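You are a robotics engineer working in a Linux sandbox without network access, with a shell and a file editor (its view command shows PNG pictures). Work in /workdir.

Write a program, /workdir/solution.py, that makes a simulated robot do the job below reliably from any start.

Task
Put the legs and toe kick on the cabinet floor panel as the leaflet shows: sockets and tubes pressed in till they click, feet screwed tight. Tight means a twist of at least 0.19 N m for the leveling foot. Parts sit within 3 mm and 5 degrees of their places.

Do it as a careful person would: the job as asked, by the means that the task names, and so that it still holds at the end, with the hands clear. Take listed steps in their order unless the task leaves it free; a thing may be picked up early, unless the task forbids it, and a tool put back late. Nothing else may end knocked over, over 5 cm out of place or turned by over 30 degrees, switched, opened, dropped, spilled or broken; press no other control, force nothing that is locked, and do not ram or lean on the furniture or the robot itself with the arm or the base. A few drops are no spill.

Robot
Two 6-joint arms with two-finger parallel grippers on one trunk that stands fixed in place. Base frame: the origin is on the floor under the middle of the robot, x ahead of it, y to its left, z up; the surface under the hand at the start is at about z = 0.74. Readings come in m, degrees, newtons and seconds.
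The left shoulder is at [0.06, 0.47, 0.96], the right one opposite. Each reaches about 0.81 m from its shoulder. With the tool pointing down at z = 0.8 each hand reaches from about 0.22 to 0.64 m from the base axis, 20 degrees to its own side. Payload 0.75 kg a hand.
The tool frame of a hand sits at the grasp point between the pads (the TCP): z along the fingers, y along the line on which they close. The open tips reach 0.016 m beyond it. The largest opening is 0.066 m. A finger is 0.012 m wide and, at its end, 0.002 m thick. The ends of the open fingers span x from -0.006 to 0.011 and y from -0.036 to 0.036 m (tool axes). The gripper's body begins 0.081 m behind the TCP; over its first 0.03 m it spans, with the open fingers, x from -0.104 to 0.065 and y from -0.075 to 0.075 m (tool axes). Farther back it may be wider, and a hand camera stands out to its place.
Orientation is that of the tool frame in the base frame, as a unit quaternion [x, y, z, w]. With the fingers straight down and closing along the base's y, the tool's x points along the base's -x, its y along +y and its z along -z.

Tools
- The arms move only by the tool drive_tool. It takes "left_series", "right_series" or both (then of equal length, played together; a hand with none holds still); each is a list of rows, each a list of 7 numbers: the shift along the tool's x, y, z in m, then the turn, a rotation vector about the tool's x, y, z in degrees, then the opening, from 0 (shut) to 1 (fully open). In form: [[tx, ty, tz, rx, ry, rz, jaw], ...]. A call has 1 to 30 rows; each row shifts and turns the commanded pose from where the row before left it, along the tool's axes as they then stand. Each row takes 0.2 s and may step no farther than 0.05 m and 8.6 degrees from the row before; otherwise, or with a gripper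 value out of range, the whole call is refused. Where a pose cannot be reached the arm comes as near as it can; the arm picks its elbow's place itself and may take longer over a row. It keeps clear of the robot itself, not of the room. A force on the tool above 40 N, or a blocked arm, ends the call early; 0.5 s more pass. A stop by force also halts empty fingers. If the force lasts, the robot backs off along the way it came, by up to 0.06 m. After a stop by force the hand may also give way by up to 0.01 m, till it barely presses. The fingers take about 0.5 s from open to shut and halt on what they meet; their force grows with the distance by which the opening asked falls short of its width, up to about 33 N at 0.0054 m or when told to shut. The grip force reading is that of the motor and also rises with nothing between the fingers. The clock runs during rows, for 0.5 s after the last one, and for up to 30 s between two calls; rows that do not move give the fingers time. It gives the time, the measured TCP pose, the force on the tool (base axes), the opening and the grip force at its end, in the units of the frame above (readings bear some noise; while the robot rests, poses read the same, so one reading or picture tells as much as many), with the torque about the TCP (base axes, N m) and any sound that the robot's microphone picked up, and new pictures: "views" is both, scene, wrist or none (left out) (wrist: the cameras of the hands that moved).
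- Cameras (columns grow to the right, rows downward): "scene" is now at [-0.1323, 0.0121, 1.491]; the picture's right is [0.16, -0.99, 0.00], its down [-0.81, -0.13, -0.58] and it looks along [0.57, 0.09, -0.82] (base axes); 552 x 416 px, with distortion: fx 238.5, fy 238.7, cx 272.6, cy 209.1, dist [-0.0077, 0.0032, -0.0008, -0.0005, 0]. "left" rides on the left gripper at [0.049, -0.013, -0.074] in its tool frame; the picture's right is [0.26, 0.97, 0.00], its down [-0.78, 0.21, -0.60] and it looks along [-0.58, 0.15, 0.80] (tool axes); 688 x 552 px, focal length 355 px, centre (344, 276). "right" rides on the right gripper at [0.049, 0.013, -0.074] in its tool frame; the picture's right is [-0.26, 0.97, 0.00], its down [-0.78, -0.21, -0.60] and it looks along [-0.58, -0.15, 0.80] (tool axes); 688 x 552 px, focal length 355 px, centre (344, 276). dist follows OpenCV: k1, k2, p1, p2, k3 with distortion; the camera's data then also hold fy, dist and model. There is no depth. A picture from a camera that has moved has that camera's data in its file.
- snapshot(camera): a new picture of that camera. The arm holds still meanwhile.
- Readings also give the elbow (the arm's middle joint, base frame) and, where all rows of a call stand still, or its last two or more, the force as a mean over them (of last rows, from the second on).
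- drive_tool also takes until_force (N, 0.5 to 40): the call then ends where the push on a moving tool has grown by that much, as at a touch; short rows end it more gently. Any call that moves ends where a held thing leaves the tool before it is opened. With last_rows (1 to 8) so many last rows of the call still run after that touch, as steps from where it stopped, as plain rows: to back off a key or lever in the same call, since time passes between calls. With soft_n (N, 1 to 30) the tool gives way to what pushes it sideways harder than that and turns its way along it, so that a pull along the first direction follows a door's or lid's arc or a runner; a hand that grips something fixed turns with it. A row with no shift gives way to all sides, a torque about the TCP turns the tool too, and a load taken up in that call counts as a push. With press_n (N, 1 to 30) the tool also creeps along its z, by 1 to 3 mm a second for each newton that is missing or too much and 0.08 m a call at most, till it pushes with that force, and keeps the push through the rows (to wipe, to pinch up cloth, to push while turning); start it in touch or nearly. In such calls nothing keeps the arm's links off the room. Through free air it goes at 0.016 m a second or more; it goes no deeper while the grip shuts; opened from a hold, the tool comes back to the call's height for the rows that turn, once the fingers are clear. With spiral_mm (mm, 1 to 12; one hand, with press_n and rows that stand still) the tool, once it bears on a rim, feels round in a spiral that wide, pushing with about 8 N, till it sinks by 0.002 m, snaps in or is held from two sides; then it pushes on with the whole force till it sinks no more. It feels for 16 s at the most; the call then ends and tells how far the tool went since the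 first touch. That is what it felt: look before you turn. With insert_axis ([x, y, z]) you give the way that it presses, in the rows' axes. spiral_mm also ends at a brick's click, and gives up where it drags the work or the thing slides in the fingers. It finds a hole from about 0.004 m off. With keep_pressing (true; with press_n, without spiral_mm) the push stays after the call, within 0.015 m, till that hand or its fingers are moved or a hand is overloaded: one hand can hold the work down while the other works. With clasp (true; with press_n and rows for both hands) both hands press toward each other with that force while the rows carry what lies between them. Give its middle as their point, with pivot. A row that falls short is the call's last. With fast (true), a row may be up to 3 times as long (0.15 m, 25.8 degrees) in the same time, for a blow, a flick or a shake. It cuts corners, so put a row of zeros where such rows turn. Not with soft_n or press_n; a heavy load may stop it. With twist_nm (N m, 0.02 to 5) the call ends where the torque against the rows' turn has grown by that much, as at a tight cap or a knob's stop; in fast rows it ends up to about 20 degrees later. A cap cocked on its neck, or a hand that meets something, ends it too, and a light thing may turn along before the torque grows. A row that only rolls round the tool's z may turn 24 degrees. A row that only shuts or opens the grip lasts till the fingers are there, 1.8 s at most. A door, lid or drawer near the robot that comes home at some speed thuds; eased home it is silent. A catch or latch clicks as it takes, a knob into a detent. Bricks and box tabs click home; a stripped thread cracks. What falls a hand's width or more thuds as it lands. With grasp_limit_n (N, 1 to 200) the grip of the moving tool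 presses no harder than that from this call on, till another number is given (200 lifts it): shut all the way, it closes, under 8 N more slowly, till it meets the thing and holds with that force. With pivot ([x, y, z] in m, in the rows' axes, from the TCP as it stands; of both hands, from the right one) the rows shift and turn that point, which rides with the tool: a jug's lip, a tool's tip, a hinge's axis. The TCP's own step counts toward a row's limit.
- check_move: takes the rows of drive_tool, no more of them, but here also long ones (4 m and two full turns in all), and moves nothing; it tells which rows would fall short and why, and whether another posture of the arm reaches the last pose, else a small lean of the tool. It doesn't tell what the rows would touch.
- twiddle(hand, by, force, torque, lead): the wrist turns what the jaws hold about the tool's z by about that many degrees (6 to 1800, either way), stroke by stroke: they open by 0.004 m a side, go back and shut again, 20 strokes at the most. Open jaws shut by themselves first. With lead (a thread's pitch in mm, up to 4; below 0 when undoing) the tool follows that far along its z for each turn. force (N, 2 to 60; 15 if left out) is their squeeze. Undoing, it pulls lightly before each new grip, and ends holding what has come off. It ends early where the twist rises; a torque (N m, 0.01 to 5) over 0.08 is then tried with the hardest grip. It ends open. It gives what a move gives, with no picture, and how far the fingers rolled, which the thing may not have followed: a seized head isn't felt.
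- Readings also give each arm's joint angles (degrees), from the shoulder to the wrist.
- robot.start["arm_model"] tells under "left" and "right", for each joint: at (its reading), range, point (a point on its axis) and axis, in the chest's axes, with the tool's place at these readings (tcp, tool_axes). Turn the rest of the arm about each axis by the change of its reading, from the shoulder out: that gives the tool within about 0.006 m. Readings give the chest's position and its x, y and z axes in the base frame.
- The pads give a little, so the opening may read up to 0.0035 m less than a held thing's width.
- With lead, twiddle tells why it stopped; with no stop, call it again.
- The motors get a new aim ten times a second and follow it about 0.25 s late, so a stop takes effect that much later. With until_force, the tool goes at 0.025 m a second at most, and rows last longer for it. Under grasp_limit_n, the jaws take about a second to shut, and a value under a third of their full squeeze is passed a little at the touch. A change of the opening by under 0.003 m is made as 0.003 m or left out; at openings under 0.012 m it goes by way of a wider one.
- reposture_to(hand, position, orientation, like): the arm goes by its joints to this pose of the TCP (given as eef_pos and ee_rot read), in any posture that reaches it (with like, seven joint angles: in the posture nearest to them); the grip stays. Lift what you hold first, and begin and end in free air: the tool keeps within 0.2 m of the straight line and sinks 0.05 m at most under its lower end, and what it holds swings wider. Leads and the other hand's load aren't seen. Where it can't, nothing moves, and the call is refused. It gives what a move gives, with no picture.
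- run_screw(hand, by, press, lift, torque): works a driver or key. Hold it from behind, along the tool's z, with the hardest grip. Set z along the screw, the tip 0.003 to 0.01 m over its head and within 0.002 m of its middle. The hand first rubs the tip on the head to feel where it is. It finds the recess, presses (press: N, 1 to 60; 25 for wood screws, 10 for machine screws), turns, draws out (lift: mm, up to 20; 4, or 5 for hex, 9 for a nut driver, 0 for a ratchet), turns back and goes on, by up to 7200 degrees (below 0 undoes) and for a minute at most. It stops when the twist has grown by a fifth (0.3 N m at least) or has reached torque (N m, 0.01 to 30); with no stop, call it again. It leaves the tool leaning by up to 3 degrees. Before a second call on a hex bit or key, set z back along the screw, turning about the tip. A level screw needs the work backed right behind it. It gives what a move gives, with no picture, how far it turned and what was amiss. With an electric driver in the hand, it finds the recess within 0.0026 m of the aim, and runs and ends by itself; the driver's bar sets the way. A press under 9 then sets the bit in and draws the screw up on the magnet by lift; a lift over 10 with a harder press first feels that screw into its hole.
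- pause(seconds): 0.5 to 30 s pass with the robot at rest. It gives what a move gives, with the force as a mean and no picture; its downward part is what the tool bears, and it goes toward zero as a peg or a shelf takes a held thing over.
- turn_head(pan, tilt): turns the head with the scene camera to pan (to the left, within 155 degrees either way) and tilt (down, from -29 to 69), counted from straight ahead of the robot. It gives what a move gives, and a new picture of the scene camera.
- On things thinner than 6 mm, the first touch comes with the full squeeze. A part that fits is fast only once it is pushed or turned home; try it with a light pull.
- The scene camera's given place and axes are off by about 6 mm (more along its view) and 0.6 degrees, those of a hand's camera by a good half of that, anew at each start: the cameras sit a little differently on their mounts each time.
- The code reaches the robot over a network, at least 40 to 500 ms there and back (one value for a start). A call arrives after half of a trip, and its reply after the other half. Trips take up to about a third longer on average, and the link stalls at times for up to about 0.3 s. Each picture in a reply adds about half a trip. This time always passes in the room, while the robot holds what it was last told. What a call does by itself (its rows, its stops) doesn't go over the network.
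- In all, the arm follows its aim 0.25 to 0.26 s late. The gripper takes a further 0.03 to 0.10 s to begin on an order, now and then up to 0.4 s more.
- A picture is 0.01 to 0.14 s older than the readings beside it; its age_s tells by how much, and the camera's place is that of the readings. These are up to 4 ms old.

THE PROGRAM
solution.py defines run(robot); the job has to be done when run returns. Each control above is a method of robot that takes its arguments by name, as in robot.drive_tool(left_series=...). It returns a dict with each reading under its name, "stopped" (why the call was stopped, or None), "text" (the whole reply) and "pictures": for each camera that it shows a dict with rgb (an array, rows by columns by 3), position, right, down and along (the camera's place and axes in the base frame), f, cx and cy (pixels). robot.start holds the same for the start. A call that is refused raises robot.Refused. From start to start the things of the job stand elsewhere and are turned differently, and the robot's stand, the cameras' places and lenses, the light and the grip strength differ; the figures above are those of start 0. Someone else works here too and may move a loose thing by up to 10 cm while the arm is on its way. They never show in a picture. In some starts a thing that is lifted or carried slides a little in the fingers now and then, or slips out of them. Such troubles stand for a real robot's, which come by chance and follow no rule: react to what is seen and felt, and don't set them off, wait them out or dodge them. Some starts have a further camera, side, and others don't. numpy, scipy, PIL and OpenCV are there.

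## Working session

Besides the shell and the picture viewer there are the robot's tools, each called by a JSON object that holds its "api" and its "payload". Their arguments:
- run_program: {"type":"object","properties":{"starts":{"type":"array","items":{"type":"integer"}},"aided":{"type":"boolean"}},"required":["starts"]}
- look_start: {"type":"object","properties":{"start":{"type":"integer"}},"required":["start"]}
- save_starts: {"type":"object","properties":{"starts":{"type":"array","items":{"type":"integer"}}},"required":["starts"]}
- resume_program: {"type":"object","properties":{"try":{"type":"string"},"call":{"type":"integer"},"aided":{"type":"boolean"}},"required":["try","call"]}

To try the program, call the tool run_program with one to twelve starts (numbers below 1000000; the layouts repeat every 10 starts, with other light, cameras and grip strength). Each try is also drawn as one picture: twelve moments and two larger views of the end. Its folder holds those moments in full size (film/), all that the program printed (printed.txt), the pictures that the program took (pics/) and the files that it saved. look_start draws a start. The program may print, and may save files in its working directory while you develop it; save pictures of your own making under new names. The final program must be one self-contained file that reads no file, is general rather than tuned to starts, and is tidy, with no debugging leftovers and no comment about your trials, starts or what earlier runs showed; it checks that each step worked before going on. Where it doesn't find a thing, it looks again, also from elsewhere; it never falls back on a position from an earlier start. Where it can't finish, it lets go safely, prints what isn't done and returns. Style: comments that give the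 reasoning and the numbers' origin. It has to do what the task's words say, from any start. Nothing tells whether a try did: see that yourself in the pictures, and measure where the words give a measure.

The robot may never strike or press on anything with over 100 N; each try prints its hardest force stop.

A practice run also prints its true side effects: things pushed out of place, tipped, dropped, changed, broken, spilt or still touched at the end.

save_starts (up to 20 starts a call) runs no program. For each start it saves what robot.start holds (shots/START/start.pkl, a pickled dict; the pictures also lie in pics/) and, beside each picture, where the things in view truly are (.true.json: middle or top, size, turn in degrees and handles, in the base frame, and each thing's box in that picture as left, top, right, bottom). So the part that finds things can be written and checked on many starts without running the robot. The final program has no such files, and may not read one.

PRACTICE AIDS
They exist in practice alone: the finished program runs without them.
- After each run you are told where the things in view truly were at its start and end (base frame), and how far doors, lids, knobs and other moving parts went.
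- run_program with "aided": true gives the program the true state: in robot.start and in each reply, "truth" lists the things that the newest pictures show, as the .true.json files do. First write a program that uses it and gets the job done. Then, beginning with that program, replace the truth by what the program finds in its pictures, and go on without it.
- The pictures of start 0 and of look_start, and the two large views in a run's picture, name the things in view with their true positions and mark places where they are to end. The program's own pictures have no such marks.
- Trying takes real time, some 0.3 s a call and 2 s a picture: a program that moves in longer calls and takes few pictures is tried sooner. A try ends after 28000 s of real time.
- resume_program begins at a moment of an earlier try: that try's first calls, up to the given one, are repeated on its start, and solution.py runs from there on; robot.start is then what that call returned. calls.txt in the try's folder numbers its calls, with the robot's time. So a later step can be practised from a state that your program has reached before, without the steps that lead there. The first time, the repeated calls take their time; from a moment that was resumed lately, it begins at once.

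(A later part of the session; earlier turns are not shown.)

```bash
cd /workdir && cat src/80_hand.py src/90_run.py && sed -n 1,230p src/85_job.py
```

```text
# ---------------------------------------------------------------------------
# Taking, carrying and letting go
# ---------------------------------------------------------------------------

PADS = np.array([PAD_X, 0, 0.005])      # where the pads bear, in the tool's frame
FULL_GRIP = 200                         # lifts the limit on the squeeze


def fit_part(view, part, others, frame, sigma, scales):
    """Like fit. A clip is tried at several turns, since its ring would fit at any."""
    spins = span(24, 8) if part.kind is CLIP else np.zeros(1)
    fits = []
    for spin in part.pose @ turn("z", spins) @ inv(part.pose):
        seen = fit([view], [part.moved(spin)], others, frame, sigma, scales)
        fits.append(replace(seen, move=seen.move @ spin))
    return max(fits, key=lambda result: result.merit)


class Handler(Rig):
    def seize(self, carry):
        """Look at a part once more from close by, and shut the fingers on it."""
        world, arm, part, kind = self.world, carry.arm, carry.part, carry.part.kind
        hold = tipped(carry.cant) @ carry.hold
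        arm.opening = OPEN if carry.cant else access((part.pose @ hold)[None], kind.width, world.things(part))[1][0]
        self.travel(arm, arm.joints(part.pose @ hold @ shift(z=-BACK_OFF)))
        frame, sigma, moves = shift(*part.middle), [0.004, 0.004, 0.002, 0.3, 0.3, 4], steps(0.008, 0.001, span(24 * (kind is CLIP), 4))
        if kind is BOARD:
            # Seen from above, little tells how far along it the hand is.
            part.pose = self.sight_board(part, part.pose, [0.005, 0.005, 0.001, 0.3, 0.3, 1], steps(0.012, 0.002))
            frame, sigma, moves = part.pose, [0.003, 0.001, 0.001, 0.3, 0.3, 1], grid(span(0.006, 0.001), *[[0]] * 4, span(1, 1))
        view = arm.look()
        seen = search([view], [part], world.known(part), frame, sigma, moves, blur=2)
        trace("take", kind.name, view, part, seen)
        if seen.share > 0.45:
            part.pose = seen.move @ part.pose
        elif kind is not BOARD:
            world.loose.remove(part)
            raise Trouble(f"the {kind.name} is not where it was")
        if kind is TUBE and check_ends(view, part, world.known(part)):
            raise Trouble("the tube lies the other way round")
        T = part.pose @ hold
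        stopped = arm.slide(T @ shift(z=-0.012), exact=True) or arm.settle(T, 0.0015, 2)
        # At the end of its reach the arm may fall a little short.
        check(norm((arm.here - T)[:3, 3]) > 0.005 and stopped)
        trace("at grasp", mm(inv(T) @ arm.here), arm.force)
        arm.grip(0, grasp_limit_n=FULL_GRIP)
        trace("gripped", arm.gap, arm.force)
        # The pads centre the part and lay its axis in their plane, and the board's length too.
        pose = inv(arm.here) @ part.pose @ tipped(carry.cant)
        righting = from_step([0, 0, 0, *np.degrees(np.cross(pose[:3, 2], pose[:3, 2] * [1, 0, 1]))])
        pose = shift(*PADS) @ righting @ shift(*-PADS) @ pose
        if kind is BOARD:
            pose = pose @ turn("z", wrap(heading(pose[1]), 180))
        pose[1, 3] = 0
        arm.load = replace(part, pose=pose)
        world.loose.remove(part)
        if not arm.holds:
            raise Trouble(f"the fingers missed the {kind.name}")

    def take(self, carry):
        world, arm, kind = self.world, carry.arm, carry.part.kind
        self.seize(carry)
        # Straight up for as long as it is on a leg or close to something.
        for _ in range(5):
            stopped = arm.slide(shift(z=0.025) @ arm.here, 0.02, rest=0)
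            points = apply(arm.held.pose, kind.outline)
            if stopped or min(clearance(points, 0, world.known()), points[:, 2].min() - TABLE_Z) > 0.01:
                break
        check(stopped != "out of reach" and stopped)
        self.inspect(arm)

    def sight_board(self, board, frame, sigma, moves):
        """The board's pose as the head sees it against the panel; a hand that is over it sees it only edge on."""
        world, view = self.world, self.head_view()
        others = [thing for thing in world.loose if thing is not board] + [thing for arm in self.arms for thing in bulk(arm)]
        seen = fit([view], world.assembly, others + [board], world.panel.pose, [0.003, 0.003, 0.001, 0.1, 0.1, 0.5], (3, 2, 1.2))
        trace("head", "", view, world.assembly, seen, world.panel.pose)
        view.pose = inv(seen.move) @ view.pose
        seen = search([view], [board], world.assembly + others, frame, sigma, moves, blur=1.2)
        trace("held", "board", view, board, seen, frame)
        if seen.share < 0.6:
            raise Trouble("the board is not where it was")
        return seen.move @ board.pose

    def inspect(self, arm):
        """Look how the load sits in the fingers. It may have slid between the pads, or turned about them."""
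        if not arm.holds:
            raise Trouble(f"the {arm.load.kind.name} has slipped")
        view, part, tool, others = arm.look(), arm.held, arm.here, self.world.known()
        if part.kind is BOARD:
            frame = part.pose @ shift(*apply(inv(arm.load.pose), PADS[None])[0])
            slides = grid([0], span(0.02, 0.002), span(0.036, 0.002), span(24, 1), [0], [0])
            pose = self.sight_board(part, frame, [0.001, 0.01, 0.015, 5, 0.5, 0.5], slides)
            arm.load = replace(part, pose=inv(tool) @ pose)
            return view
        frame = part.pose @ shift(z=apply(inv(arm.load.pose), PADS[None])[0, 2])
        frame = frame @ turn("z", heading(tool[:3, 1] @ frame[:3, :3]) - 90)
        # A wide search for edges may be led astray by what lies behind the part.
        fits = [fit_part(view, part, others, frame, [0.002, 0.0007, 0.003, 0.5, 2, 2], scales)
                for scales in ((10, 5, 2.5, 1.5), (3, 2, 1.5))]
        slides = grid(span(0.018, 0.0015), [0], span(0.018, 0.0015), [0], span(6, 3), [0])
        for lean in span(90, 15) if max(result.share for result in fits) < 0.7 else []:
            tipping = frame @ turn("y", lean) @ inv(frame)
            wider = search([view], [part.moved(tipping)], others, tipping @ frame, [0.008, 0.0007, 0.008, 0.5, 6, 4], slides, 5)
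            fits.append(replace(wider, move=wider.move @ tipping))
        seen = max(fits, key=lambda result: result.merit)
        trace("held", part.kind.name, view, part, seen, frame)
        if seen.share < 0.45:
            raise Trouble(f"the {part.kind.name} can't be made out in the fingers")
        arm.load = part.moved(inv(tool) @ seen.move)
        return view

    def bring(self, arm, place, height):
        """Carry the load to this height over a place, and return the view from there."""
        for _ in range(3):
            before, T = arm.load.pose, place @ inv(arm.load.pose)
            if (table_room(T, arm.gap) < -0.004 or hand_room(T, arm.gap, self.world.things()) < -0.003
                    or arm.slack(arm.joints(T)) < -2):
                raise Trouble(f"the {arm.load.kind.name} has slid too far in the fingers")
            self.travel(arm, arm.joints(shift(z=height) @ T))
            view = self.inspect(arm)
            if norm(apply(arm.load.pose, arm.load.kind.corners) - apply(before, arm.load.kind.corners)).max() < 0.007:
                return view
        raise Trouble(f"the {arm.load.kind.name} keeps sliding in the fingers")

    def let_go(self, arm, width):
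        """Open as far as there is room round something this wide, and back off."""
        arm.load = None
        arm.grip(access(arm.here[None], width, self.world.things())[1][0])
        check(arm.back_off())
        arm.confirm_aim()

    def set_down(self, arm, place):
        self.bring(arm, place, 0.03)
        T = place @ inv(arm.load.pose)
        check(arm.slide(shift(z=0.008) @ T, exact=True) or arm.slide(shift(z=-0.002) @ T, 0.005, exact=True))
        if arm.held.pose[2, 3] > place[2, 3] + 0.002:
            arm.push(-3 * UP)
        trace("down", mm(inv(place) @ arm.held.pose), arm.force)
        self.leave_at(arm, place)

    def drag(self, carry):
        arm, way = carry.arm, carry.place @ inv(carry.part.pose)
        self.seize(carry)
        check(arm.slide(shift(z=0.001) @ way @ arm.here, 0.008))
        trace("dragged", mm(inv(way @ carry.part.pose) @ arm.held.pose), arm.force, arm.gap)
        self.leave_at(arm, way @ carry.part.pose)

    def leave_at(self, arm, place):
        part = replace(arm.load, pose=place)
        try:
            self.let_go(arm, part.kind.width)
        finally:
            self.world.loose.append(part)

    def clear_off(self, arm):
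        """Get a hand out from among the things, and rid of what it holds."""
        if not arm.holds:
            arm.load = None
            arm.grip(arm.gap + 0.012)
        for _ in range(6):
            if self.world.room(arm, arm.q[None])[0] > 0.012 and arm.here[2, 3] > TABLE_Z + 0.07:
                break
            inward = 0.012 * unit((arm.shoulder - arm.here[:3, 3]) * [1, 1, 0])
            ways = [shift(z=0.025) @ arm.here, shift(*inward[:2], 0.025) @ arm.here, arm.here @ shift(z=-0.025)]
            for T in ways if arm.load else ways[::-1]:
                if arm.slide(T, 0.02) != "out of reach":
                    break
        try:
            if arm.load:
                self.set_down(arm, resting_place(self.world, arm))
        except Trouble:
            if arm.holds:
                self.abandon(arm)
            raise
        arm.opening = OPEN

    def abandon(self, arm):
        """Let a load that can't be stood up properly down on the nearest free place, or else on what is under it."""
        world, points = self.world, apply(arm.held.pose, arm.load.kind.outline)
        base = np.array([*arm.held.middle[:2], points[:, 2].min()])
        for spot in sorted([np.array([*base[:2], TABLE_Z]), *free_spots(world, world.things())], key=lambda spot: norm(spot - base)):
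            q, landed = arm.joints(shift(*(spot - base)[:2]) @ arm.here), points + spot - base + 0.006 * UP
            if (covers(world.top, landed).all() and clearance(landed, 0, world.things()) > 0.005
                    and arm.slack(q) > 0 and world.path(arm, q)):
                self.travel(arm, q)
                break
        T = arm.here
        while arm.slack(arm.joints(T)) > -3 and world.room(arm, arm.joints(T[None]))[0] > 0.001:
            T = shift(z=-0.002) @ T
        arm.slide(T)
        self.let_go(arm, arm.load.kind.width)


def run(robot):
    job = Job(robot)
    job.work()
    job.leave()


# ---------------------------------------------------------------------------
# The job
# ---------------------------------------------------------------------------

# Heights of a part's origin over the panel (m): where it meets its seat's rim, and where it is home.
ENTRY = {SOCKET: 0.0, TUBE: 0.028, CLIP: 0.091, FOOT: 0.091, BOARD: 0.024}
HOME = {SOCKET: -0.011, TUBE: 0.005, CLIP: 0.028, FOOT: 0.071, BOARD: 0.0}
# A part is looked at from this far over its seat; a tube from higher, lest its end vanish against the black socket.
HOVER = {SOCKET: 0.025, TUBE: 0.045, CLIP: 0.025, FOOT: 0.025, BOARD: 0.09}
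STEP_LEAD = 0.003 * 7.5 / 360      # the thread's pitch is 3 mm, and a stroke's poses are 7.5 degrees apart
# The wrist's reading includes up to 0.15 N m of its own friction; this leaves half as much again as the 0.19 asked for.
TIGHT = 0.44
BOARD_X = -0.1125       # its slots then have the tongues in their middle

# The leaflet's order. The rear legs come first in each step, so that no arm has to reach over the front ones.
SEATS = [Thing(kind, shift(*np.multiply(leg, MM), HOME[kind])) for kind in (SOCKET, TUBE, CLIP, FOOT)
         for leg in (LEGS[:2] if kind is CLIP else LEGS[2:] + LEGS[:2])] + [Thing(BOARD, shift(x=BOARD_X))]


def describe(seat):
    x, y = seat.pose[:2, 3]
    return f"the {seat.kind.name}" + (f" at the {'front' if x < 0 else 'rear'} {'left' if y > 0 else 'right'}" if y else "")


def leanings(shifts):
    """The steps of a foot whose leg tips over its socket's edge, so that the foot moves aside by these shifts.

    The foot's middle is 88 mm over the panel, and the edge 28 mm from the axis."""
    tips = np.degrees(shifts[..., ::-1] * [-1, 1] / 0.088)
    return np.concatenate([shifts, 0.22 * norm(shifts)[..., None], tips, 0 * tips[..., :1]], -1)


class Job(Handler):
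    def __init__(self, robot):
        super().__init__(robot)
        self.errors = (Trouble, robot.Refused)
        self.done = 0           # how many of SEATS are finished
        self.cleared = []       # things that have been moved out of the way once
        self.threaded = False   # whether the foot in work is on its thread

    @property
    def caught(self):
        """Whether the part in work is on its thread, or has clicked and not popped out since."""
        return self.threaded or self.link.heard.rfind("snap") > self.link.heard.rfind("pop")

    # -- Seeing the seats

    def sight_assembly(self, view, near, but=None):
        """The panel's pose as the view has it round the pose `near`. It lies loose and may have slid."""
        world = self.world
        things = [world.panel] + [part.moved(world.panel.pose) for part in world.fitted if part is not but]
        others = world.loose + [arm.held for arm in self.arms if arm.load] + ([but.moved(world.panel.pose)] if but else [])
        seen = fit([view], things, others, at(near), [0.003, 0.003, 0.001, 0.15, 0.15, 0.5], (6, 3, 2, 1.2))
        if seen.share < 0.7:
            wider = search([view], things, others, at(near), [0.02, 0.02, 0.001, 0.15, 0.15, 3],
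                           steps(0.024, 0.002, span(4, 2)), blur=4)
            seen = max(seen, wider, key=lambda result: result.merit)
        trace("seat", "", view, things, seen, at(near))
        if seen.sought < 25:
            return world.panel.pose     # the view shows next to nothing of it
        if seen.share < 0.45:
            raise Trouble("the panel is not where it was")
        pose = seen.move @ world.panel.pose
        world.panel.pose = level(pose, PANEL_Z)
        return pose

    def sight_part(self, view, part):
        """Where the view shows a part of the assembly, or None. Notes in `part` how it sits on the panel."""
        world, kind = self.world, part.kind
        panel = self.sight_assembly(view, world.panel.pose @ part.pose, but=part)
        thing = part.moved(panel)
        others = [other.moved(panel @ inv(world.panel.pose)) for other in world.known() if other.kind is PANEL
                  or norm(other.middle - part.moved(world.panel.pose).middle) > 1e-6]
        frame = thing.pose @ shift(z=kind.middle[2])
        sigma = [0.001, 0.001, 0.004, 0.7, 0.7, 6 if kind is CLIP else 0.7]
        seen = fit_part(view, thing, others, frame, sigma, (8, 4, 2, 1.2))
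        if seen.share < 0.7:
            heights = np.arange(HOME[kind], ENTRY[kind] + 0.001, 0.001) - part.pose[2, 3]
            moves = grid(span(0.002, 0.001), span(0.002, 0.001), heights, [0], [0], [0])
            if kind is FOOT:
                moves = np.vstack([moves, leanings(grid(span(0.033, 0.0015), span(0.033, 0.0015)))])
            wider = search([view], [thing], others, frame, [0.003, 0.003, 0.01, 2, 2, 10], moves, blur=4)
            seen = max(seen, wider, key=lambda result: result.merit)
        trace("part", kind.name, view, thing, seen, frame)
        if seen.share < 0.4:
            return None
        part.pose = inv(panel) @ seen.move @ thing.pose
        return seen.move @ thing.pose

    def examine(self, seat, arm=None):
        """How far the part in work is off its seat, as a step. It is looked at from up to three sides."""
        world, part = self.world, self.world.fitted[-1]
        for azimuth in ([None] if arm else []) + [0, 120, 240]:
            view = arm.look() if azimuth is None else self.look_at(part.moved(world.panel.pose).middle,
                                                                   azimuths=span(60, 20) + azimuth)
            if view and self.sight_part(view, part) is not None:
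                off = to_step(inv(seat.pose) @ part.pose)
                off[3:] = angle(part.pose[:3, 2], UP), 0, wrap(heading(part.pose[:3, 0]), part.kind.symmetry or 1e-9)
                trace("off", (off * [1000, 1000, 1000, 1, 1, 1]).round(1))
                return off
        if not self.caught:
            world.fitted.pop()
        raise Trouble(f"{describe(seat)} is not in its place")

    # -- Getting a part into its seat

    def lower(self, arm, rim):
        """Set the held part on the pose `rim`, correcting sideways while there is air under it."""
        T = rim @ inv(arm.load.pose)
        for height in (0.011, 0.006, 0.004, 0.003):
            check(arm.slide(shift(z=height) @ T, exact=True))
            miss = (arm.held.pose - rim)[:3, 3]
            if height < 0.01 and (norm(miss[:2]) < 0.0008 or miss[2] < 0.001):
                break
        trace("over", mm(inv(at(rim)) @ at(arm.held.pose)))
        check(arm.slide(shift(z=-0.002) @ T, exact=True))

    def wiggle_in(self, arm, rim):
        """Press lightly and stir, so that the chamfers lead the part in. Tells whether it sank.

        The panel slides at about 6 N, so the stirring stays at half of that."""
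        def depth():
            trace("wiggle", mm(inv(rim) @ arm.held.pose), arm.force)
            return rim[2, 3] - arm.held.pose[2, 3]

        circle = np.radians(np.arange(12) * 60)
        for sideways in (0, 1.8, 3):
            stir = sideways * np.stack([np.cos(circle), np.sin(circle), 0 * circle], 1)
            check(arm.push(np.vstack([0 * UP, *stir[:12 * bool(sideways)], 0 * UP]) - 5 * UP))
            if 0.0015 < depth() < 0.004:
                check(arm.push(-11 * UP))       # it has found the hole, but is a tight fit
            if depth() > 0.004:
                return True
        return False

    def enter(self, arm, place):
        """Get the held part started in its seat, posed at `place` on the panel. Returns the seat as seen."""
        rise = ENTRY[arm.load.kind] - HOME[arm.load.kind]
        for offset in [(0, 0), (0, 0), (2, 0), (-2, 0), (0, 2), (0, -2)]:
            goal = self.world.panel.pose @ place
            goal = self.sight_assembly(self.bring(arm, goal, HOVER[arm.load.kind] + rise), goal) @ place
            rim = shift(*np.multiply(offset, MM), rise) @ goal
            self.lower(arm, rim)
            if self.wiggle_in(arm, rim):
                return goal
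            arm.push(0 * UP, rest=0)
            check(arm.slide(shift(z=0.02) @ arm.here, 0.02, rest=0))
        raise Trouble(f"the {arm.load.kind.name} does not go in")

    def press(self, arm, most):
        """Push down harder and harder, till it clicks."""
        clicks = self.link.heard.count("snap")
        for force in np.arange(12, most + 1, 6):
            stopped = arm.push(-force * UP)
            trace("push", force, arm.here[:3, 3], arm.force, "snap" * (self.link.heard.count("snap") - clicks), stopped and stopped[:60])
            if self.link.heard.count("snap") > clicks or stopped:
                break
        arm.push(0 * UP)

    def slide_on(self, arm, place):
        """Lower a clip along its tube, and aim its tongue just before it lands."""
        goal = self.world.panel.pose @ place
        for height in (0.008, -0.002):
            x, y = arm.held.pose[:2, 3]
            check(arm.slide(shift(x - goal[0, 3], y - goal[1, 3], height) @ goal @ inv(arm.load.pose), exact=True))
            trace("slid", mm(inv(goal) @ arm.held.pose), arm.force)
            if height > 0:
                goal = self.sight_assembly(self.inspect(arm), goal) @ place
        arm.push(-4 * UP)
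        arm.push(0 * UP)

    def install(self, carry, seat):
        world, arm, kind = self.world, carry.arm, seat.kind
        place = inv(world.panel.pose) @ carry.place
        if kind is BOARD:
            self.hang(arm, seat)
        else:
            goal = self.enter(arm, place)
        if kind is TUBE:
            # It has dropped in askew, as the arm gives unevenly; it would jam if pressed like that.
            arm.push(0 * UP, rest=0)
            check(arm.slide(shift(z=min(arm.held.pose[2, 3] - goal[2, 3], 0.007)) @ goal @ inv(arm.load.pose)))
            trace("straight", mm(inv(goal) @ arm.held.pose), arm.force)
        if kind in (SOCKET, TUBE):
            self.press(arm, 30)     # from about 33 N on it slides in the fingers
        elif kind is CLIP:
            self.slide_on(arm, place)
        else:
            arm.push(0 * UP)
        height = (inv(world.panel.pose) @ arm.held.pose)[2, 3]
        try:
            self.let_go(arm, kind.width)
        finally:
            world.fitted.append(seat.moved(shift(z=max(height - HOME[kind], 0) * (not self.caught))))

    # -- Finishing a part that is in its seat

    def easiest(self, frame, holds, opening, things, costs=0):
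        """The arm that most easily takes one of these poses in the frame, coming along its fingers; and that pose."""
        way = frame @ holds @ shift(z=-np.linspace(0, BACK_OFF, 4))[:, None]
        room = hand_room(way, opening, things).min(0)
        costs = costs + np.where(room > 0, np.maximum(0.005 - room, 0) / 0.002, np.inf)
        costs = costs + [effort(arm, way[0]) + effort(arm, way[-1]) + np.nan_to_num(norm(arm.joints(way[0]) - arm.q)) / 200
                         for arm in self.arms]
        if np.isinf(costs).all():
            raise Trouble("no hand can get there")
        side, index = np.unravel_index(costs.argmin(), costs.shape)
        return self.arms[side], holds[index]

    def poke(self, part):
        """Press on a part with the fingertips, which can't slide as a grip does.

        Shut, they bear on a foot's top or in a tube's mouth. On a socket they bear on the plate beside the collar."""
        world, kind = self.world, part.kind
        height, opening = (0.015, kind.width + 0.012) if kind is SOCKET else (kind.corners[:, 2].max(), 0.0)
        frame = at(world.panel.pose @ part.pose)
        arm, hold = self.easiest(shift(z=0.012) @ frame, grasp(AZIMUTHS[:, None], span(35, 5), height, 0).reshape(-1, 4, 4),
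                                 opening, world.things())
        self.travel(arm, arm.joints(shift(z=0.04) @ frame @ hold))
        pose = self.sight_part(arm.look(), part)
        if pose is None:
            raise Trouble(f"the {kind.name} can't be seen from above")
        T = at(pose @ shift(z=height)) @ shift(z=-height) @ hold
        if kind is SOCKET:
            # One that has jammed askew is pressed where it stands high: 10 mm off its middle for 2 degrees.
            across = np.cross(T[:3, 1], UP)
            T = shift(*across * np.clip(-0.3 * across @ pose[:3, 2], -0.01, 0.01)) @ T
        arm.grip(opening, grasp_limit_n=FULL_GRIP)
```

```bash
cd /workdir && sed -n 231,570p src/85_job.py; cat dev/wrap.py
```

```text
        check(arm.descend(shift(z=0.003) @ T, 0.0015))
        if kind is SOCKET:
            arm.grip(kind.width + 0.002)
        check(arm.slide(shift(z=-0.026 if kind is TUBE else -0.002) @ T, 0.005, exact=True))
        self.press(arm, 24 if kind is FOOT else 36)     # the robot stops at 40 N
        arm.opening = opening
        check(arm.slide(shift(z=0.04) @ T))
        arm.grip(OPEN)
        return arm

    def straddle(self, foot):
        """Bring open fingers round a foot. Returns the arm, and the poses of a stroke about the leg's axis."""
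        world = self.world
        strokes = {arm: screw_stroke(world, arm, world.panel.pose @ foot.pose) for arm in self.arms}
        arm = max(strokes, key=lambda arm: len(strokes[arm]))
        stroke = inv(at(world.panel.pose @ foot.pose)) @ strokes[arm]
        trace("screw", arm.side, len(stroke))
        if len(stroke) < 6:
            raise Trouble("no hand can turn the foot")
        arm.opening = OPEN
        self.travel(arm, arm.joints(at(world.panel.pose @ foot.pose) @ stroke[0] @ shift(z=-0.045)))
        pose = self.sight_part(arm.look(), foot)
        if pose is None:
            raise Trouble("the foot can't be made out")
        stroke = at(pose @ shift(z=0.027)) @ shift(z=-0.027) @ stroke
        check(arm.slide(stroke[0] @ shift(z=-0.018), exact=True) or arm.descend(stroke[0]))
        return arm, stroke

    @staticmethod
    def twist(arm, poses):
        """Turn the hand through poses that begin where it is: by its last joint alone if it is upright."""
        if angle(poses[0, :3, 2], -UP) < 5:
            return arm.roll(arm.joints(poses)[-1, 5] - arm.joints(poses)[0, 5])
        return arm.follow(poses, 0.02, exact=True)

    def run_in(self, arm, poses):
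        """One quick stroke. Sockets are only a push fit, and a few newtons sideways
        on the foot rock them loose; so the squeeze is light."""
        arm.grip(0, rest=1, grasp_limit_n=5)
        stopped = arm.push(-3 * UP, rest=0) or self.twist(arm, poses)
        # So light a hold may count as lost; that only ends the stroke.
        check(stopped and "left the tool" not in stopped and stopped)

    def tighten(self, arm, poses):
        """One stroke in small steps, till the wrist feels enough twist. Tells whether it did."""
        # The pads slip at about 0.034 N m for each newton of squeeze, which caps the twist at 0.6 N m.
        arm.grip(0, rest=1, grasp_limit_n=18)
        check(arm.push(-6 * UP, rest=0))
        for step in zip(poses[:-1], poses[1:]):
            check(self.twist(arm, np.array(step)))
            torque = self.link.readings[arm.side + "_wrist_torque"] @ -arm.here[:3, 2]
            trace("tighten", round(torque, 2), self.link.readings[arm.side + "_grasp_force"], arm.force, arm.q[5].round(1))
            if torque > TIGHT:
                return True
        return False

    def screw(self, foot, seat):
        """Turn a foot till it is tight, or till its leg begins to lean. Tells whether it is tight.

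        Pads that slip on round a stuck foot roll off it sideways and lever the leg out. So quick strokes
        end 1 mm short of home, by the pictures and by the turns counted, or as soon as the two disagree."""
        arm, stroke = self.straddle(foot)
        self.threaded, tight = True, False
        seen = counted = foot.pose[2, 3] - HOME[FOOT]
        for _ in range(40):
            count = int((counted - 0.001) / STEP_LEAD)
            quick = count > 5 and seen < counted + 0.0015
            poses = stroke[:count + 1 if quick else 9]
            if quick:
                self.run_in(arm, poses)
            else:
                tight = self.tighten(arm, poses)
            reached = max(np.abs(arm.joints(poses) - arm.q).sum(1).argmin(), 1)
            trace("stroke", round(seen * 1000, 1), 5 if quick else 18, reached, len(poses), self.link.readings[arm.side + "_wrist_torque"][2], arm.force, mm(inv(at(poses[reached])) @ at(arm.here))[:3], round(counted * 1000, 1), arm.gap)
            arm.push(0 * UP, rest=0)
            if arm.gap < FOOT.width - 0.008:
                # The fingers have rolled off the foot, and would shove the leg if they opened here.
                trace("rolled off", arm.gap)
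                arm.grip(arm.gap, rest=1, grasp_limit_n=FULL_GRIP)
                break
            arm.grip(OPEN, rest=1, grasp_limit_n=FULL_GRIP)
            check(self.twist(arm, poses[reached::-1]))
            if self.sight_part(arm.look(), foot) is None:
                raise Trouble("the foot can't be made out")
            if tight or norm((foot.pose - seat.pose)[:2, 3]) > 0.003:
                break
            before, seen = seen, foot.pose[2, 3] - HOME[FOOT]
            counted = min(counted - reached * STEP_LEAD, seen)
            stroke = shift(z=seen - before) @ stroke
            miss = (arm.here - stroke[0])[:3, 3]
            if norm(miss[:2]) > 0.002 or abs(miss[2]) > 0.005:
                check(arm.descend(stroke[0]))
        check(arm.back_off(0.045))
        return tight

    def stand_up(self, foot, seat):
        """Take a leg that has been levered half out of its holes by the foot, and tip it back."""
        world = self.world
        holds = grasp(AZIMUTHS[:, None], span(30, 10), 0.027, 0.012).reshape(-1, 4, 4)
        arm, hold = self.easiest(world.panel.pose @ foot.pose, holds, OPEN, world.things())
        arm.opening = OPEN
        self.travel(arm, arm.joints(world.panel.pose @ foot.pose @ hold @ shift(z=-BACK_OFF)))
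        pose = self.sight_part(arm.look(), foot)
        if pose is None:
            raise Trouble("the foot can't be made out")
        check(arm.slide(pose @ hold @ shift(z=-0.012), exact=True) or arm.settle(pose @ hold, 0.0015, 2))
        arm.grip(0, grasp_limit_n=12)
        rise = leanings((foot.pose @ shift(*FOOT.middle) - seat.pose)[:2, 3])[2]
        upright = shift(*seat.pose[:2, 3], foot.pose[2, 3] - rise)
        check(arm.slide(pose @ inv(foot.pose) @ upright @ hold, 0.004, exact=True) or arm.push(-10 * UP))
        foot.pose = upright
        arm.push(0 * UP, rest=0)
        arm.grip(OPEN, grasp_limit_n=FULL_GRIP)
        check(arm.back_off())

    def take_back(self):
        """Count the part in work as loose again, to be taken out and fitted anew."""
        self.world.loose.append(self.world.fitted.pop().moved(self.world.panel.pose))

    def finish(self, seat, arm):
        """Drive the part in work home, and see that it is. Tells whether it is done."""
        kind, part = seat.kind, self.world.fitted[-1]
        if kind is BOARD:
            return self.check_board(seat)
        off = self.examine(seat, arm)
        astray = norm(off[:2]) > 0.004 or off[3] > 6
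        if not self.caught and (astray or (kind is CLIP and (abs(off[5]) > 4 or off[2] > 0.003))):
            self.take_back()
            return False
        if kind is FOOT:
            tight = not astray and self.screw(part, seat)
            if norm((part.pose - seat.pose)[:2, 3]) > 0.004:
                self.stand_up(part, seat)
            # The turning may have worked the leg up a little.
            return norm(self.examine(seat, self.poke(part))[:3]) < 0.003 and tight
        if kind is not CLIP and not (self.caught and off[2] < 0.003):
            off = self.examine(seat, self.poke(part))
        return (self.caught or kind is CLIP) and norm(off[:2]) < 0.003 and off[2] < 0.003

    # -- The toe kick

    def aim_clip(self, clip, seat):
        """Swing a clip's tongue to the front with one fingertip, as far as a hand can get at it.

        The hand comes to rest only roughly where it is sent, but the fingers go just where they are told."""
        world, tongue, gap, opening = self.world, shift(x=-0.036), 0.03, 0.056
        yaw, roll, flip, lean = grid(span(30, 15), [0, 12, 24, 36], [0, 180], span(50, 10)).T
        ways = turn("z", yaw) @ turn("x", -roll) @ shift(y=-gap / 2) @ grasp(flip, lean, 0, 0)
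        side = 1
        for count in range(7):
            # The fingertip is to end at the tongue's edge, 8 mm under its top.
            mirror, edge = np.diag([1, side, 1, 1]), seat.pose @ tongue @ shift(y=side * 0.0074, z=0.024)
            holds = mirror @ ways @ mirror
            legs = [part for part in world.fitted if part is not clip]
            costs = np.where(hand_room(edge @ holds, gap, legs) > 0.003, (yaw / 20) ** 2 + (roll / 40) ** 2, np.inf)
            try:
                arm, hold = self.easiest(world.panel.pose @ edge, holds, opening, world.things(), costs)
            except Trouble:
                return
            arm.opening = opening
            self.travel(arm, arm.joints(world.panel.pose @ edge @ hold @ shift(z=-BACK_OFF)))
            pose = self.sight_part(arm.look(), clip)
            if pose is None:
                raise Trouble(f"{describe(seat)} can't be made out")
            miss = (inv(seat.pose) @ clip.pose @ tongue)[1, 3]
            trace("clip miss", round(miss * 1000, 1), heading(clip.pose[:3, 0]).round(1), side, arm.side, mm(hold))
            if abs(miss) < 0.0009 + 0.0002 * count:
                return
            if miss * side < 0:
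                side = -side
                continue
            edge = pose @ inv(clip.pose) @ edge
            check(arm.slide(edge @ hold @ shift(z=-0.018), exact=True) or arm.settle(edge @ hold, 0.002, 2))
            short = side * (inv(edge) @ arm.here @ inv(hold))[1, 3] / abs(hold[1, 1])
            # So light a limit makes the fingers shut slowly; a knock would send the clip spinning.
            arm.grip(gap - 2 * short, rest=4, grasp_limit_n=2)
            trace("nudged", arm.gap, round(gap - 2 * short, 4), mm(inv(edge @ hold) @ arm.here))
            arm.grip(opening, grasp_limit_n=FULL_GRIP)
            check(arm.back_off())

    def hang(self, arm, seat):
        """Lower the board in front of the legs, move its pockets over the tongues, and let it down onto them."""
        world, aside = self.world, shift(x=-0.006)
        self.bring(arm, world.panel.pose @ seat.pose @ aside, ENTRY[BOARD] + HOVER[BOARD])
        for offset in (0, 0, 0.002, -0.002):
            check(arm.slide(shift(z=0.042) @ world.panel.pose @ seat.pose @ aside @ inv(arm.load.pose), exact=True))
            self.sight_assembly(arm.look(), world.panel.pose @ seat.pose)
            self.inspect(arm)
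            goal = world.panel.pose @ seat.pose @ shift(y=offset)
            self.lower(arm, goal @ shift(0.0005, 0, ENTRY[BOARD]))
            for height in (0.016, 0.009, 0.003, -0.002):
                check(arm.slide(shift(z=height) @ goal @ inv(arm.load.pose), exact=True))
                trace("sunk", mm(inv(goal) @ arm.held.pose), arm.force)
                if arm.held.pose[2, 3] > goal[2, 3] + height + 0.007:
                    break
            else:
                arm.push(0 * UP)
                return
            arm.push(0 * UP, rest=0)
            check(arm.slide(shift(z=goal[2, 3] + 0.042 - arm.held.pose[2, 3]) @ arm.here, rest=0))
        raise Trouble("the board's pockets do not take the tongues")

    def check_board(self, seat):
        """Tells whether the board hangs. Beside a tongue instead of on it, a pocket would hold it 8 mm off."""
        world = self.world
        for arm in self.arms:
            self.park(arm)
        self.take_back()
        board = world.loose[-1]
        pose = self.sight_board(board, board.pose, [0.005, 0.005, 0.001, 0.3, 0.3, 1], steps(0.012, 0.002, span(2, 1)))
        board.pose = level(pose, PANEL_Z)
        pockets = np.array([[0, -0.135, 0], [0, 0.135, 0]])
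        misses = apply(inv(world.panel.pose @ seat.pose) @ board.pose, pockets) - pockets
        trace("board misses", (misses * 1000).round(1).ravel())
        if np.abs(misses).max() > 0.0035:
            return False
        world.fitted.append(world.loose.pop().moved(inv(world.panel.pose)))
        return True

    # -- Step by step

    def plan(self, parts, seat):
        world = self.world
        goal, rise = world.panel.pose @ seat.pose, ENTRY[seat.kind] - HOME[seat.kind] + HOVER[seat.kind]
        if not parts:
            raise Trouble(f"no {seat.kind.name} is to be found")
        if seat.kind is BOARD:
            carry = plan_board(world, parts[0], goal)
        else:
            carry = plan_carry(world, parts, goal, rise)
        if carry is None:
            raise Trouble(f"no hand can bring {describe(seat)}")
        trace("==", describe(seat), carry.arm.side, round(carry.cost, 1), carry.final, carry.cant, "tilts",
              angle((carry.part.pose @ carry.hold)[:3, 2], -UP).round(), angle((carry.place @ carry.hold)[:3, 2], -UP).round())
        return carry

    def make_way(self, seat):
        """Move one thing that blocks a part, or fetch a part that the legs will block. Tells whether there was one.

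        While the table is still full, only the way to the sockets is cleared."""
        world, order = self.world, [*KIT, BOARD]
        legs = [other.moved(world.panel.pose) for other in SEATS[self.done:] if other.kind in (TUBE, FOOT)]

        for part in world.lying(SOCKET) if seat.kind is SOCKET else [part for part in world.loose if part.kind in KIT]:
            # Parts of an earlier step will be gone by then.
            later = [other for other in world.loose if order.index(other.kind) > order.index(part.kind)]
            far = too_far(world, part)
            bearable = hardship(world, part, [], far) + STOPOVER
            carry = plan_drag(world, part) if far else None
            if carry and carry.cost < 1.25 * bearable + 2:
                trace("== drag", part.kind.name, carry.arm.side, round(carry.cost, 1), round(bearable, 1), carry.arm.joints(part.pose @ carry.hold).round(), mm(carry.hold))
                self.drag(carry)
                return True
            if hardship(world, part, later + legs * (part.kind is not SOCKET), far) > bearable:
                costs = [hardship(world, part, [other], far) for other in later]
                thing = later[np.argmax(costs)] if max(costs, default=0) > bearable - STOPOVER / 2 else part
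                if thing.kind is BOARD:
                    carry = plan_board(world, thing)
                else:
                    goal = next(other for other in SEATS[self.done:] if other.kind is thing.kind).moved(world.panel.pose)
                    carry = plan_carry(world, [thing], goal.pose, HOVER[thing.kind], legs)
                if carry and thing not in self.cleared:
                    trace("== make way", thing.kind.name, carry.arm.side, round(carry.cost, 1), carry.cant, mm(carry.place))
                    self.take(carry)
                    self.set_down(carry.arm, carry.place)
                    self.cleared.append(world.loose[-1])
                    return True
        return False

    def advance(self, seat):
        """One more move toward this seat's part being done. Tells whether it is."""
        world, arm = self.world, None
        if len(world.fitted) == self.done:
            if self.make_way(seat):
                return False
            # The clips turn freely, and may have crept round while the feet went on.
            for part, its_seat in zip(world.fitted, SEATS):
                if seat.kind is BOARD and part.kind is CLIP:
                    self.aim_clip(part, its_seat)
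            carry = self.plan(world.lying(seat.kind), seat)
            self.threaded, self.link.heard = False, ""
            self.take(carry)
            if not carry.final:
                self.set_down(carry.arm, carry.place)
                return False
            self.install(carry, seat)
            arm = carry.arm
            checkpoint(self)
        return self.finish(seat, arm)

    def begin(self):
        world = self.world
        self.get_bearings()
        self.survey()
        # Parts are set down only among the places where things lay at first: that is table for sure.
        corners = np.concatenate([apply(thing.pose, thing.kind.corners) for thing in world.known()])
        seen = np.zeros(IN_REACH.shape, bool)
        seen[tuple(np.round((corners - MAP[0, 0])[:, :2] / CELL).astype(int).T)] = True
        world.table = MAP[::5, ::5][(grown(hull(seen), -0.02) & grown(world.top, -0.04))[::5, ::5]]

    def work(self):
        """Seat by seat. After any trouble the hands are freed and everything is looked at anew."""
        moves, muddled = 0, False
        while self.done < len(SEATS) and moves < 20:
            seat, moves = SEATS[self.done], moves + 1
            try:
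                if self.world.table is None:
                    self.begin()
                elif muddled:
                    for arm in self.arms:
                        self.clear_off(arm)
                    self.survey()
                muddled = False
                checkpoint(self)
                if self.advance(seat):
                    if seat.kind is not CLIP:
                        self.world.fitted[-1] = replace(seat)
                    self.done, moves = self.done + 1, 0
                    for arm in self.arms:
                        arm.shunned = []
                    trace("DONE", describe(seat))
            except self.errors as trouble:
                print(f"While fitting {describe(seat)}: {trouble}")
                trace("TROUBLE", trouble)
                for arm in self.arms:
                    arm.shunned.append(arm.q)
                muddled = True

    def leave(self):
        """Put down what is still held, and take the hands away."""
        for arm in self.arms if self.world.table is not None else []:
            try:
                self.clear_off(arm)
                self.park(arm)
            except self.errors as trouble:
                print(f"While taking the {arm.side} hand away: {trouble}")
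        left = [describe(seat) for seat in SEATS[self.done:]]
        print("Not done: " + ", ".join(left) if left else "The legs and the toe kick are on.")


# ---- dev wrapper: logs every call ----
import pickle as _pk, traceback as _tb, time as _time, glob as _glob, io as _io
np.set_printoptions(precision=4,suppress=True,linewidth=200)
_OUT=open('out.txt','w');_N=[0];_T=[0.]
def P(*a): print(f'[{_N[0]} {_T[0]:.0f}s]',*a,file=_OUT,flush=True)
def mm(T): return (to_step(T)*[1000,1000,1000,1,1,1]).round(1)
def save(v,things,others=(),tag=''):
    im=(255*(np.clip(v.rgb[...,::-1],0,255)/255.)**.7).astype(np.uint8).copy();im[v.hidden]=im[v.hidden]*.85+[25,0,0]
    if things:
        e=expected_edges(v,things,others,5);g=find_edges(v,e,1.2)
        for u,k in zip(v.project(e.points),g): cv2.circle(im,tuple((u*16).astype(int)),14,(0,255,0) if abs(k)<1.2 else (0,0,255),-1,cv2.LINE_AA,4)
    cv2.putText(im,f'{_N[0]} {tag}',(5,20),0,.7,(0,255,255),2);cv2.imwrite(f'd{_N[0]:04d}{tag}.jpg',im)
_JOB=[None]
def trace(*w):
    if len(w)>4 and isinstance(w[2],View):
        tag,name,v,th,f=w[:5];th=th if isinstance(th,list) else [th];F=w[5] if len(w)>5 else shift(*th[0].middle);J=_JOB[0]
        others=[t for t in J.world.known() if not any(t is x or (t.kind is x.kind and norm(t.middle-x.middle)<.012) for x in th)]+[a.held for a in J.arms if a.load and tag!='held']
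        save(v,[t.moved(f.move) for t in th],others,tag);P(tag,name,'share %.2f n %d'%(f.share,f.found),mm(inv(F)@f.move@F),*w[6:])
    else: P(*w)
    if w[0]=='TROUBLE':
        _TR[0]+=1
        if _TR[0]>=MAX_TROUBLE: raise RuntimeError('too many troubles')
_TR=[0];MAX_TROUBLE=14
def stop_at(n):
    global SEATS
    SEATS=SEATS[:n]
class _Pk(_pk.Pickler):
    def persistent_id(s,o):
        if isinstance(o,Kind) and globals().get(o.name.upper()) is o: return o.name.upper()
        if isinstance(o,Link): return 'link'
        if isinstance(o,(Job,World,Thing,Kind,Block,Ring,Arm)): return None
def _enc(o):
    if isinstance(o,Kind) and globals().get(o.name.upper()) is o: return ('@g',o.name.upper())
    if isinstance(o,Link): return ('@link',)
    if type(o).__name__ in('Job','World','Thing','Kind','Block','Ring','Arm'): return ('@o',type(o).__name__,{k:_enc(v) for k,v in vars(o).items() if not(isinstance(o,World) and k=='arms') and not(isinstance(o,Job) and k=='errors')})
    if isinstance(o,list): return [_enc(x) for x in o]
    if isinstance(o,dict): return ('@d',[[_enc(k),_enc(v)] for k,v in o.items()])
    return o
def _dec(o,link):
    if isinstance(o,list): return [_dec(x,link) for x in o]
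    if isinstance(o,tuple) and len(o) and isinstance(o[0],str):
        if o[0]=='@g': return globals()[o[1]]
        if o[0]=='@link': return link
        if o[0]=='@d': return {_dec(k,link):_dec(v,link) for k,v in o[1]}
        if o[0]=='@o': x=object.__new__(globals()[o[1]]);vars(x).update({k:_dec(v,link) for k,v in o[2].items()});o[1]=='Kind' and x.__post_init__();return x
    return o
def checkpoint(J): _pk.dump(_enc(J),open(f'state{_N[0]:04d}.pk','wb'));P('checkpoint')
def resumed(robot,run,call):
    d=sorted(_glob.glob(f'/workdir/runs/{run}*'))[0];link=Link(robot);J=_dec(_pk.load(open(f'{d}/state{call:04d}.pk','rb')),link);_JOB[0]=J;_N[0]=call;J.world.arms=J.arms
    link.readings.update(robot.start)
    for n,k,r in _calls(d,call): link.readings.update({a:b for a,b in r.items() if a!='pictures'})
    return J
def _calls(d,call):
    for name in sorted(_glob.glob(d+'/log*.pk')):
      f=open(name,'rb')
      while True:
        try: n,k,r=_pk.load(f)
        except EOFError: break
        if r.get('N',0)>call: return
        yield n,k,r
class _Logged:
    def __init__(s,robot):
        s._r=robot;s.start=robot.start;s.Refused=robot.Refused;s._k=0;s._f=open('log00.pk','wb');s._put('start',{},robot.start)
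    def _put(s,name,k,r):
        r=dict(r);r['N']=_N[0];_T[0]=r.get('time',_T[0]);r['pictures']={c:dict(p,rgb=cv2.imencode('.png',p['rgb'],[cv2.IMWRITE_PNG_COMPRESSION,1])[1]) for c,p in r.get('pictures',{}).items()}
        if s._f.tell()>30e6: s._k+=1;s._f=open('log%02d.pk'%s._k,'wb')
        _pk.dump((name,k,r),s._f);s._f.flush()
    def __getattr__(s,name):
        def f(**k):
            _N[0]+=1
            try: r=getattr(s._r,name)(**k)
            except s.Refused as e:
                _N[0]-=1;P('REFUSED',name,e);raise
            s._put(name,k,r)
            if name=='snapshot' and _JOB[0] and _JOB[0].done<len(SEATS) and 'truth' in r:
                if SEATS[_JOB[0].done].kind is FOOT: _leg(r)
                if SEATS[_JOB[0].done].kind is BOARD: _brd(r)
            return r
        return f
def _brd(r):
    T=r['truth'];T=T['things'] if isinstance(T,dict) else T
    P('   true',*[(t['name'].split()[-1],t['centre'],int(t['yaw']),t['tilt']) for t in T if t['name'].split()[-1] in('board','clip','panel')])
def _leg(r):
    J=_JOB[0];c=(J.world.panel.pose@SEATS[J.done].pose)[:2,3];T=r['truth'];T=T['things'] if isinstance(T,dict) else T
    T=sorted([t for t in T if norm(np.array(t['centre'][:2])-c)<.035 and ('socket' in t['name'] or 'foot' in t['name'])],key=lambda t:t['name'])
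    C=[t['yaw'] for t in (r['truth']['things'] if isinstance(r['truth'],dict) else r['truth']) if 'clip' in t['name'] and norm(np.array(t['centre'][:2])-c)<.035]
    if len(T)==2: P('   true','sock t%d'%T[0]['tilt'],T[0]['foot_top_z'],'foot',T[1]['centre'],'y%d'%T[1]['yaw'],C or '')
_run=run;_init=Rig.__init__
def _new(s,robot): _init(s,robot);_JOB[0]=s
Rig.__init__=_new
def run(robot):
    t=_time.time()
    try: _run(_Logged(robot))
    except Exception: P(_tb.format_exc());print('CRASH',_tb.format_exc()[-90:])
    P('real %.0f cpu %.0f'%(_time.time()-t,_time.process_time()))
```

```bash
cd /workdir && cp -r src /tmp/src_029 && grep -n "spread\b\|\._rows\|Fit(" src/*.py | cut -c1-150 && cat tools/ed.py && cat dev/faults.py | head -50 && cat dev/truth.py | head -20
```

```text
src/30_vision.py:154:    spread: np.ndarray      # standard errors, along and about the frame's axes
src/30_vision.py:195:    return Fit(frame @ from_step(step) @ inv(frame), trust[seen] @ (np.abs(gap - J @ change) < scale * 0.8), trust.sum(),
src/40_arm.py:154:        return self.command(self._rows(np.array(commands), stride), **options)
src/40_arm.py:216:        return self.command([*self._rows(np.array([self._commanded(), targets[0]]), 0.006), *targets[1:]], rest=rest)
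src/50_world.py:135:            path = arm._rows(np.array([arm.q, *corners, goal]), 0.012)
src/60_find.py:132:    best, board = Fit(None, 0, 0, None), None
src/70_plan.py:105:    """Level places on the table or the panel that are clear of everything, spread over the middle."""
def edit(f,*pairs):
    s=open(f).read()
    for a,b in pairs:
        assert a in s,(f,a)
        s=s.replace(a,b)
    open(f,'w').write(s)
def between(f,a,b,new):
    s=open(f).read();i=s.index(a);j=s.index(b,i) if b else len(s)
    open(f,'w').write(s[:i]+new+s[j:])
# ---- dev fault injection, by start number ----
import os as _os
_START=int(_os.getcwd().split('start')[-1]) if 'start' in _os.getcwd() else -1
PRY={33:11,34:12}
_ri=Job.run_in;_cnt=[0]
def _run_in(s,arm,poses):
    _ri(s,arm,poses)
    if PRY.get(_START)==s.done:
        _cnt[0]+=1
        if _cnt[0]==2:
            arm.grip(0,grasp_limit_n=30);T=arm.here;c=(s.world.panel.pose@SEATS[s.done].pose)[:3,3];d=unit(T[:3,1]*[1,1,0]);piv=shift(*(c[:2]+.028*d[:2]),PANEL_Z)
            P('INJECT pry',arm.follow(piv@from_step(np.outer(np.linspace(0,13,5),[0,0,0,*np.cross(UP,d)]))@inv(piv)@T,.005))
Job.run_in=_run_in

# drops in mid carry: seat index -> share of the way
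DROP={41:{1:.5,10:.4},42:{8:.5,11:.7},43:{2:.75,12:.3},44:{9:.35,13:.55},46:{0:.3,5:.6,10:.8}}.get(_START,{})
_tv=Job.travel
def _travel(s,arm,q,alone=True):
    if arm.load and s.done in DROP and arm.load.kind is SEATS[s.done].kind:
        for o in s.arms:
            if o is not arm: s.park(o)
        f=DROP.pop(s.done);way=s.world.path(arm,q);rows=arm._rows(np.array([arm.q,*way]),.04);k=max(int(len(rows)*f),1);rows=rows[:k+3][:30];k=min(k,len(rows)-1)
        aims=np.concatenate([[arm.aim],arm.links(rows-SAG*arm.levers(rows))[2]]);R=to_step(inv(aims[:-1])@aims[1:]);R[:,:3]*=np.minimum(1,.049/norm(R[:,:3]))[:,None];R[:,3:]*=np.minimum(1,8.5/norm(R[:,3:]))[:,None]
        r=s.link.call('drive_tool',**{arm.side+'_series':[[*map(float,x),min(arm.gap+.008,OPEN)/OPEN*(i>=k-1)] for i,x in enumerate(R)]});arm.rebase(arm.read_pose(r));arm.opening=arm.gap
        P('INJECT drop',arm.load.kind.name,arm.links(rows[k])[2][:3,3]);raise Trouble('dropped')
    return _tv(s,arm,q,alone)
Job.travel=_travel
_sv=Job.survey
def _survey(s):
    _sv(s);r=s.link.robot.snapshot(camera='scene');T=r.get('truth',[]);T=T['things'] if isinstance(T,dict) else T
    P('   tipped',[(t['name'],t['centre'],t['tilt']) for t in T if t['tilt']>8 and not('tube' in t['name'] and t['tilt']>80)],'missing',[k.name for k in s.missing()])
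Job.survey=_survey
# a first press that is too weak, and askew
_pr=Job.press
def _press(s,arm,most):
    if _START in range(70,76) and most==30 and SEATS[s.done].kind is SOCKET:
        T=arm.here;a=np.random.default_rng(_START*9+s.done).uniform(0,6.28);arm.push([-12*UP+5*np.array([np.cos(a),np.sin(a),0])]);arm.push(0*UP);return
    _pr(s,arm,most)
Job.press=_press
KINDS={'socket':SOCKET,'tube':TUBE,'clip':CLIP,'foot':FOOT,'board':BOARD,'panel':PANEL}
def true_thing(t):
    k=KINDS[t['name'].split()[-1]];c=t['centre'];y=t['yaw']
    if k is PANEL: return Thing(k,shift(c[0],c[1],PANEL_Z)@turn('z',y+90))
    if k is TUBE and t['tilt']>45: R=turn('z',y-90)@turn('y',90)
    elif k is CLIP: R=turn('z',y+90)
    elif k is BOARD: R=turn('z',y+90)
    else: R=turn('z',y)
    return Thing(k,shift(c[0],c[1],t['foot_top_z'][0])@k.rest(R))
def true_world(layout,arms=()):
    import json,glob
    T={}
    for st in (layout,layout+10):
      for f in glob.glob(f'/workdir/shots/{st}/pics/*.true.json'):
        for t in json.load(open(f))['things']:
            if not any(k[0]==t['name'] and np.hypot(k[1]-t['centre'][0],k[2]-t['centre'][1])<.02 for k in T): T[(t['name'],*t['centre'][:2])]=t
    W=World(list(arms));A=[true_thing(t) for t in T.values()];W.panel=[a for a in A if a.kind is PANEL][0];W.loose=[a for a in A if a.kind is not PANEL]
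    W.obstacles=[Thing(Kind('leaflet',[Block((340,450),(130,540),(-18,270),WHITE)]),W.panel.pose)]
    W.table=grid(np.arange(.26,.8,.02),np.arange(-.35,.8,.02),[TABLE_Z]);return W
```

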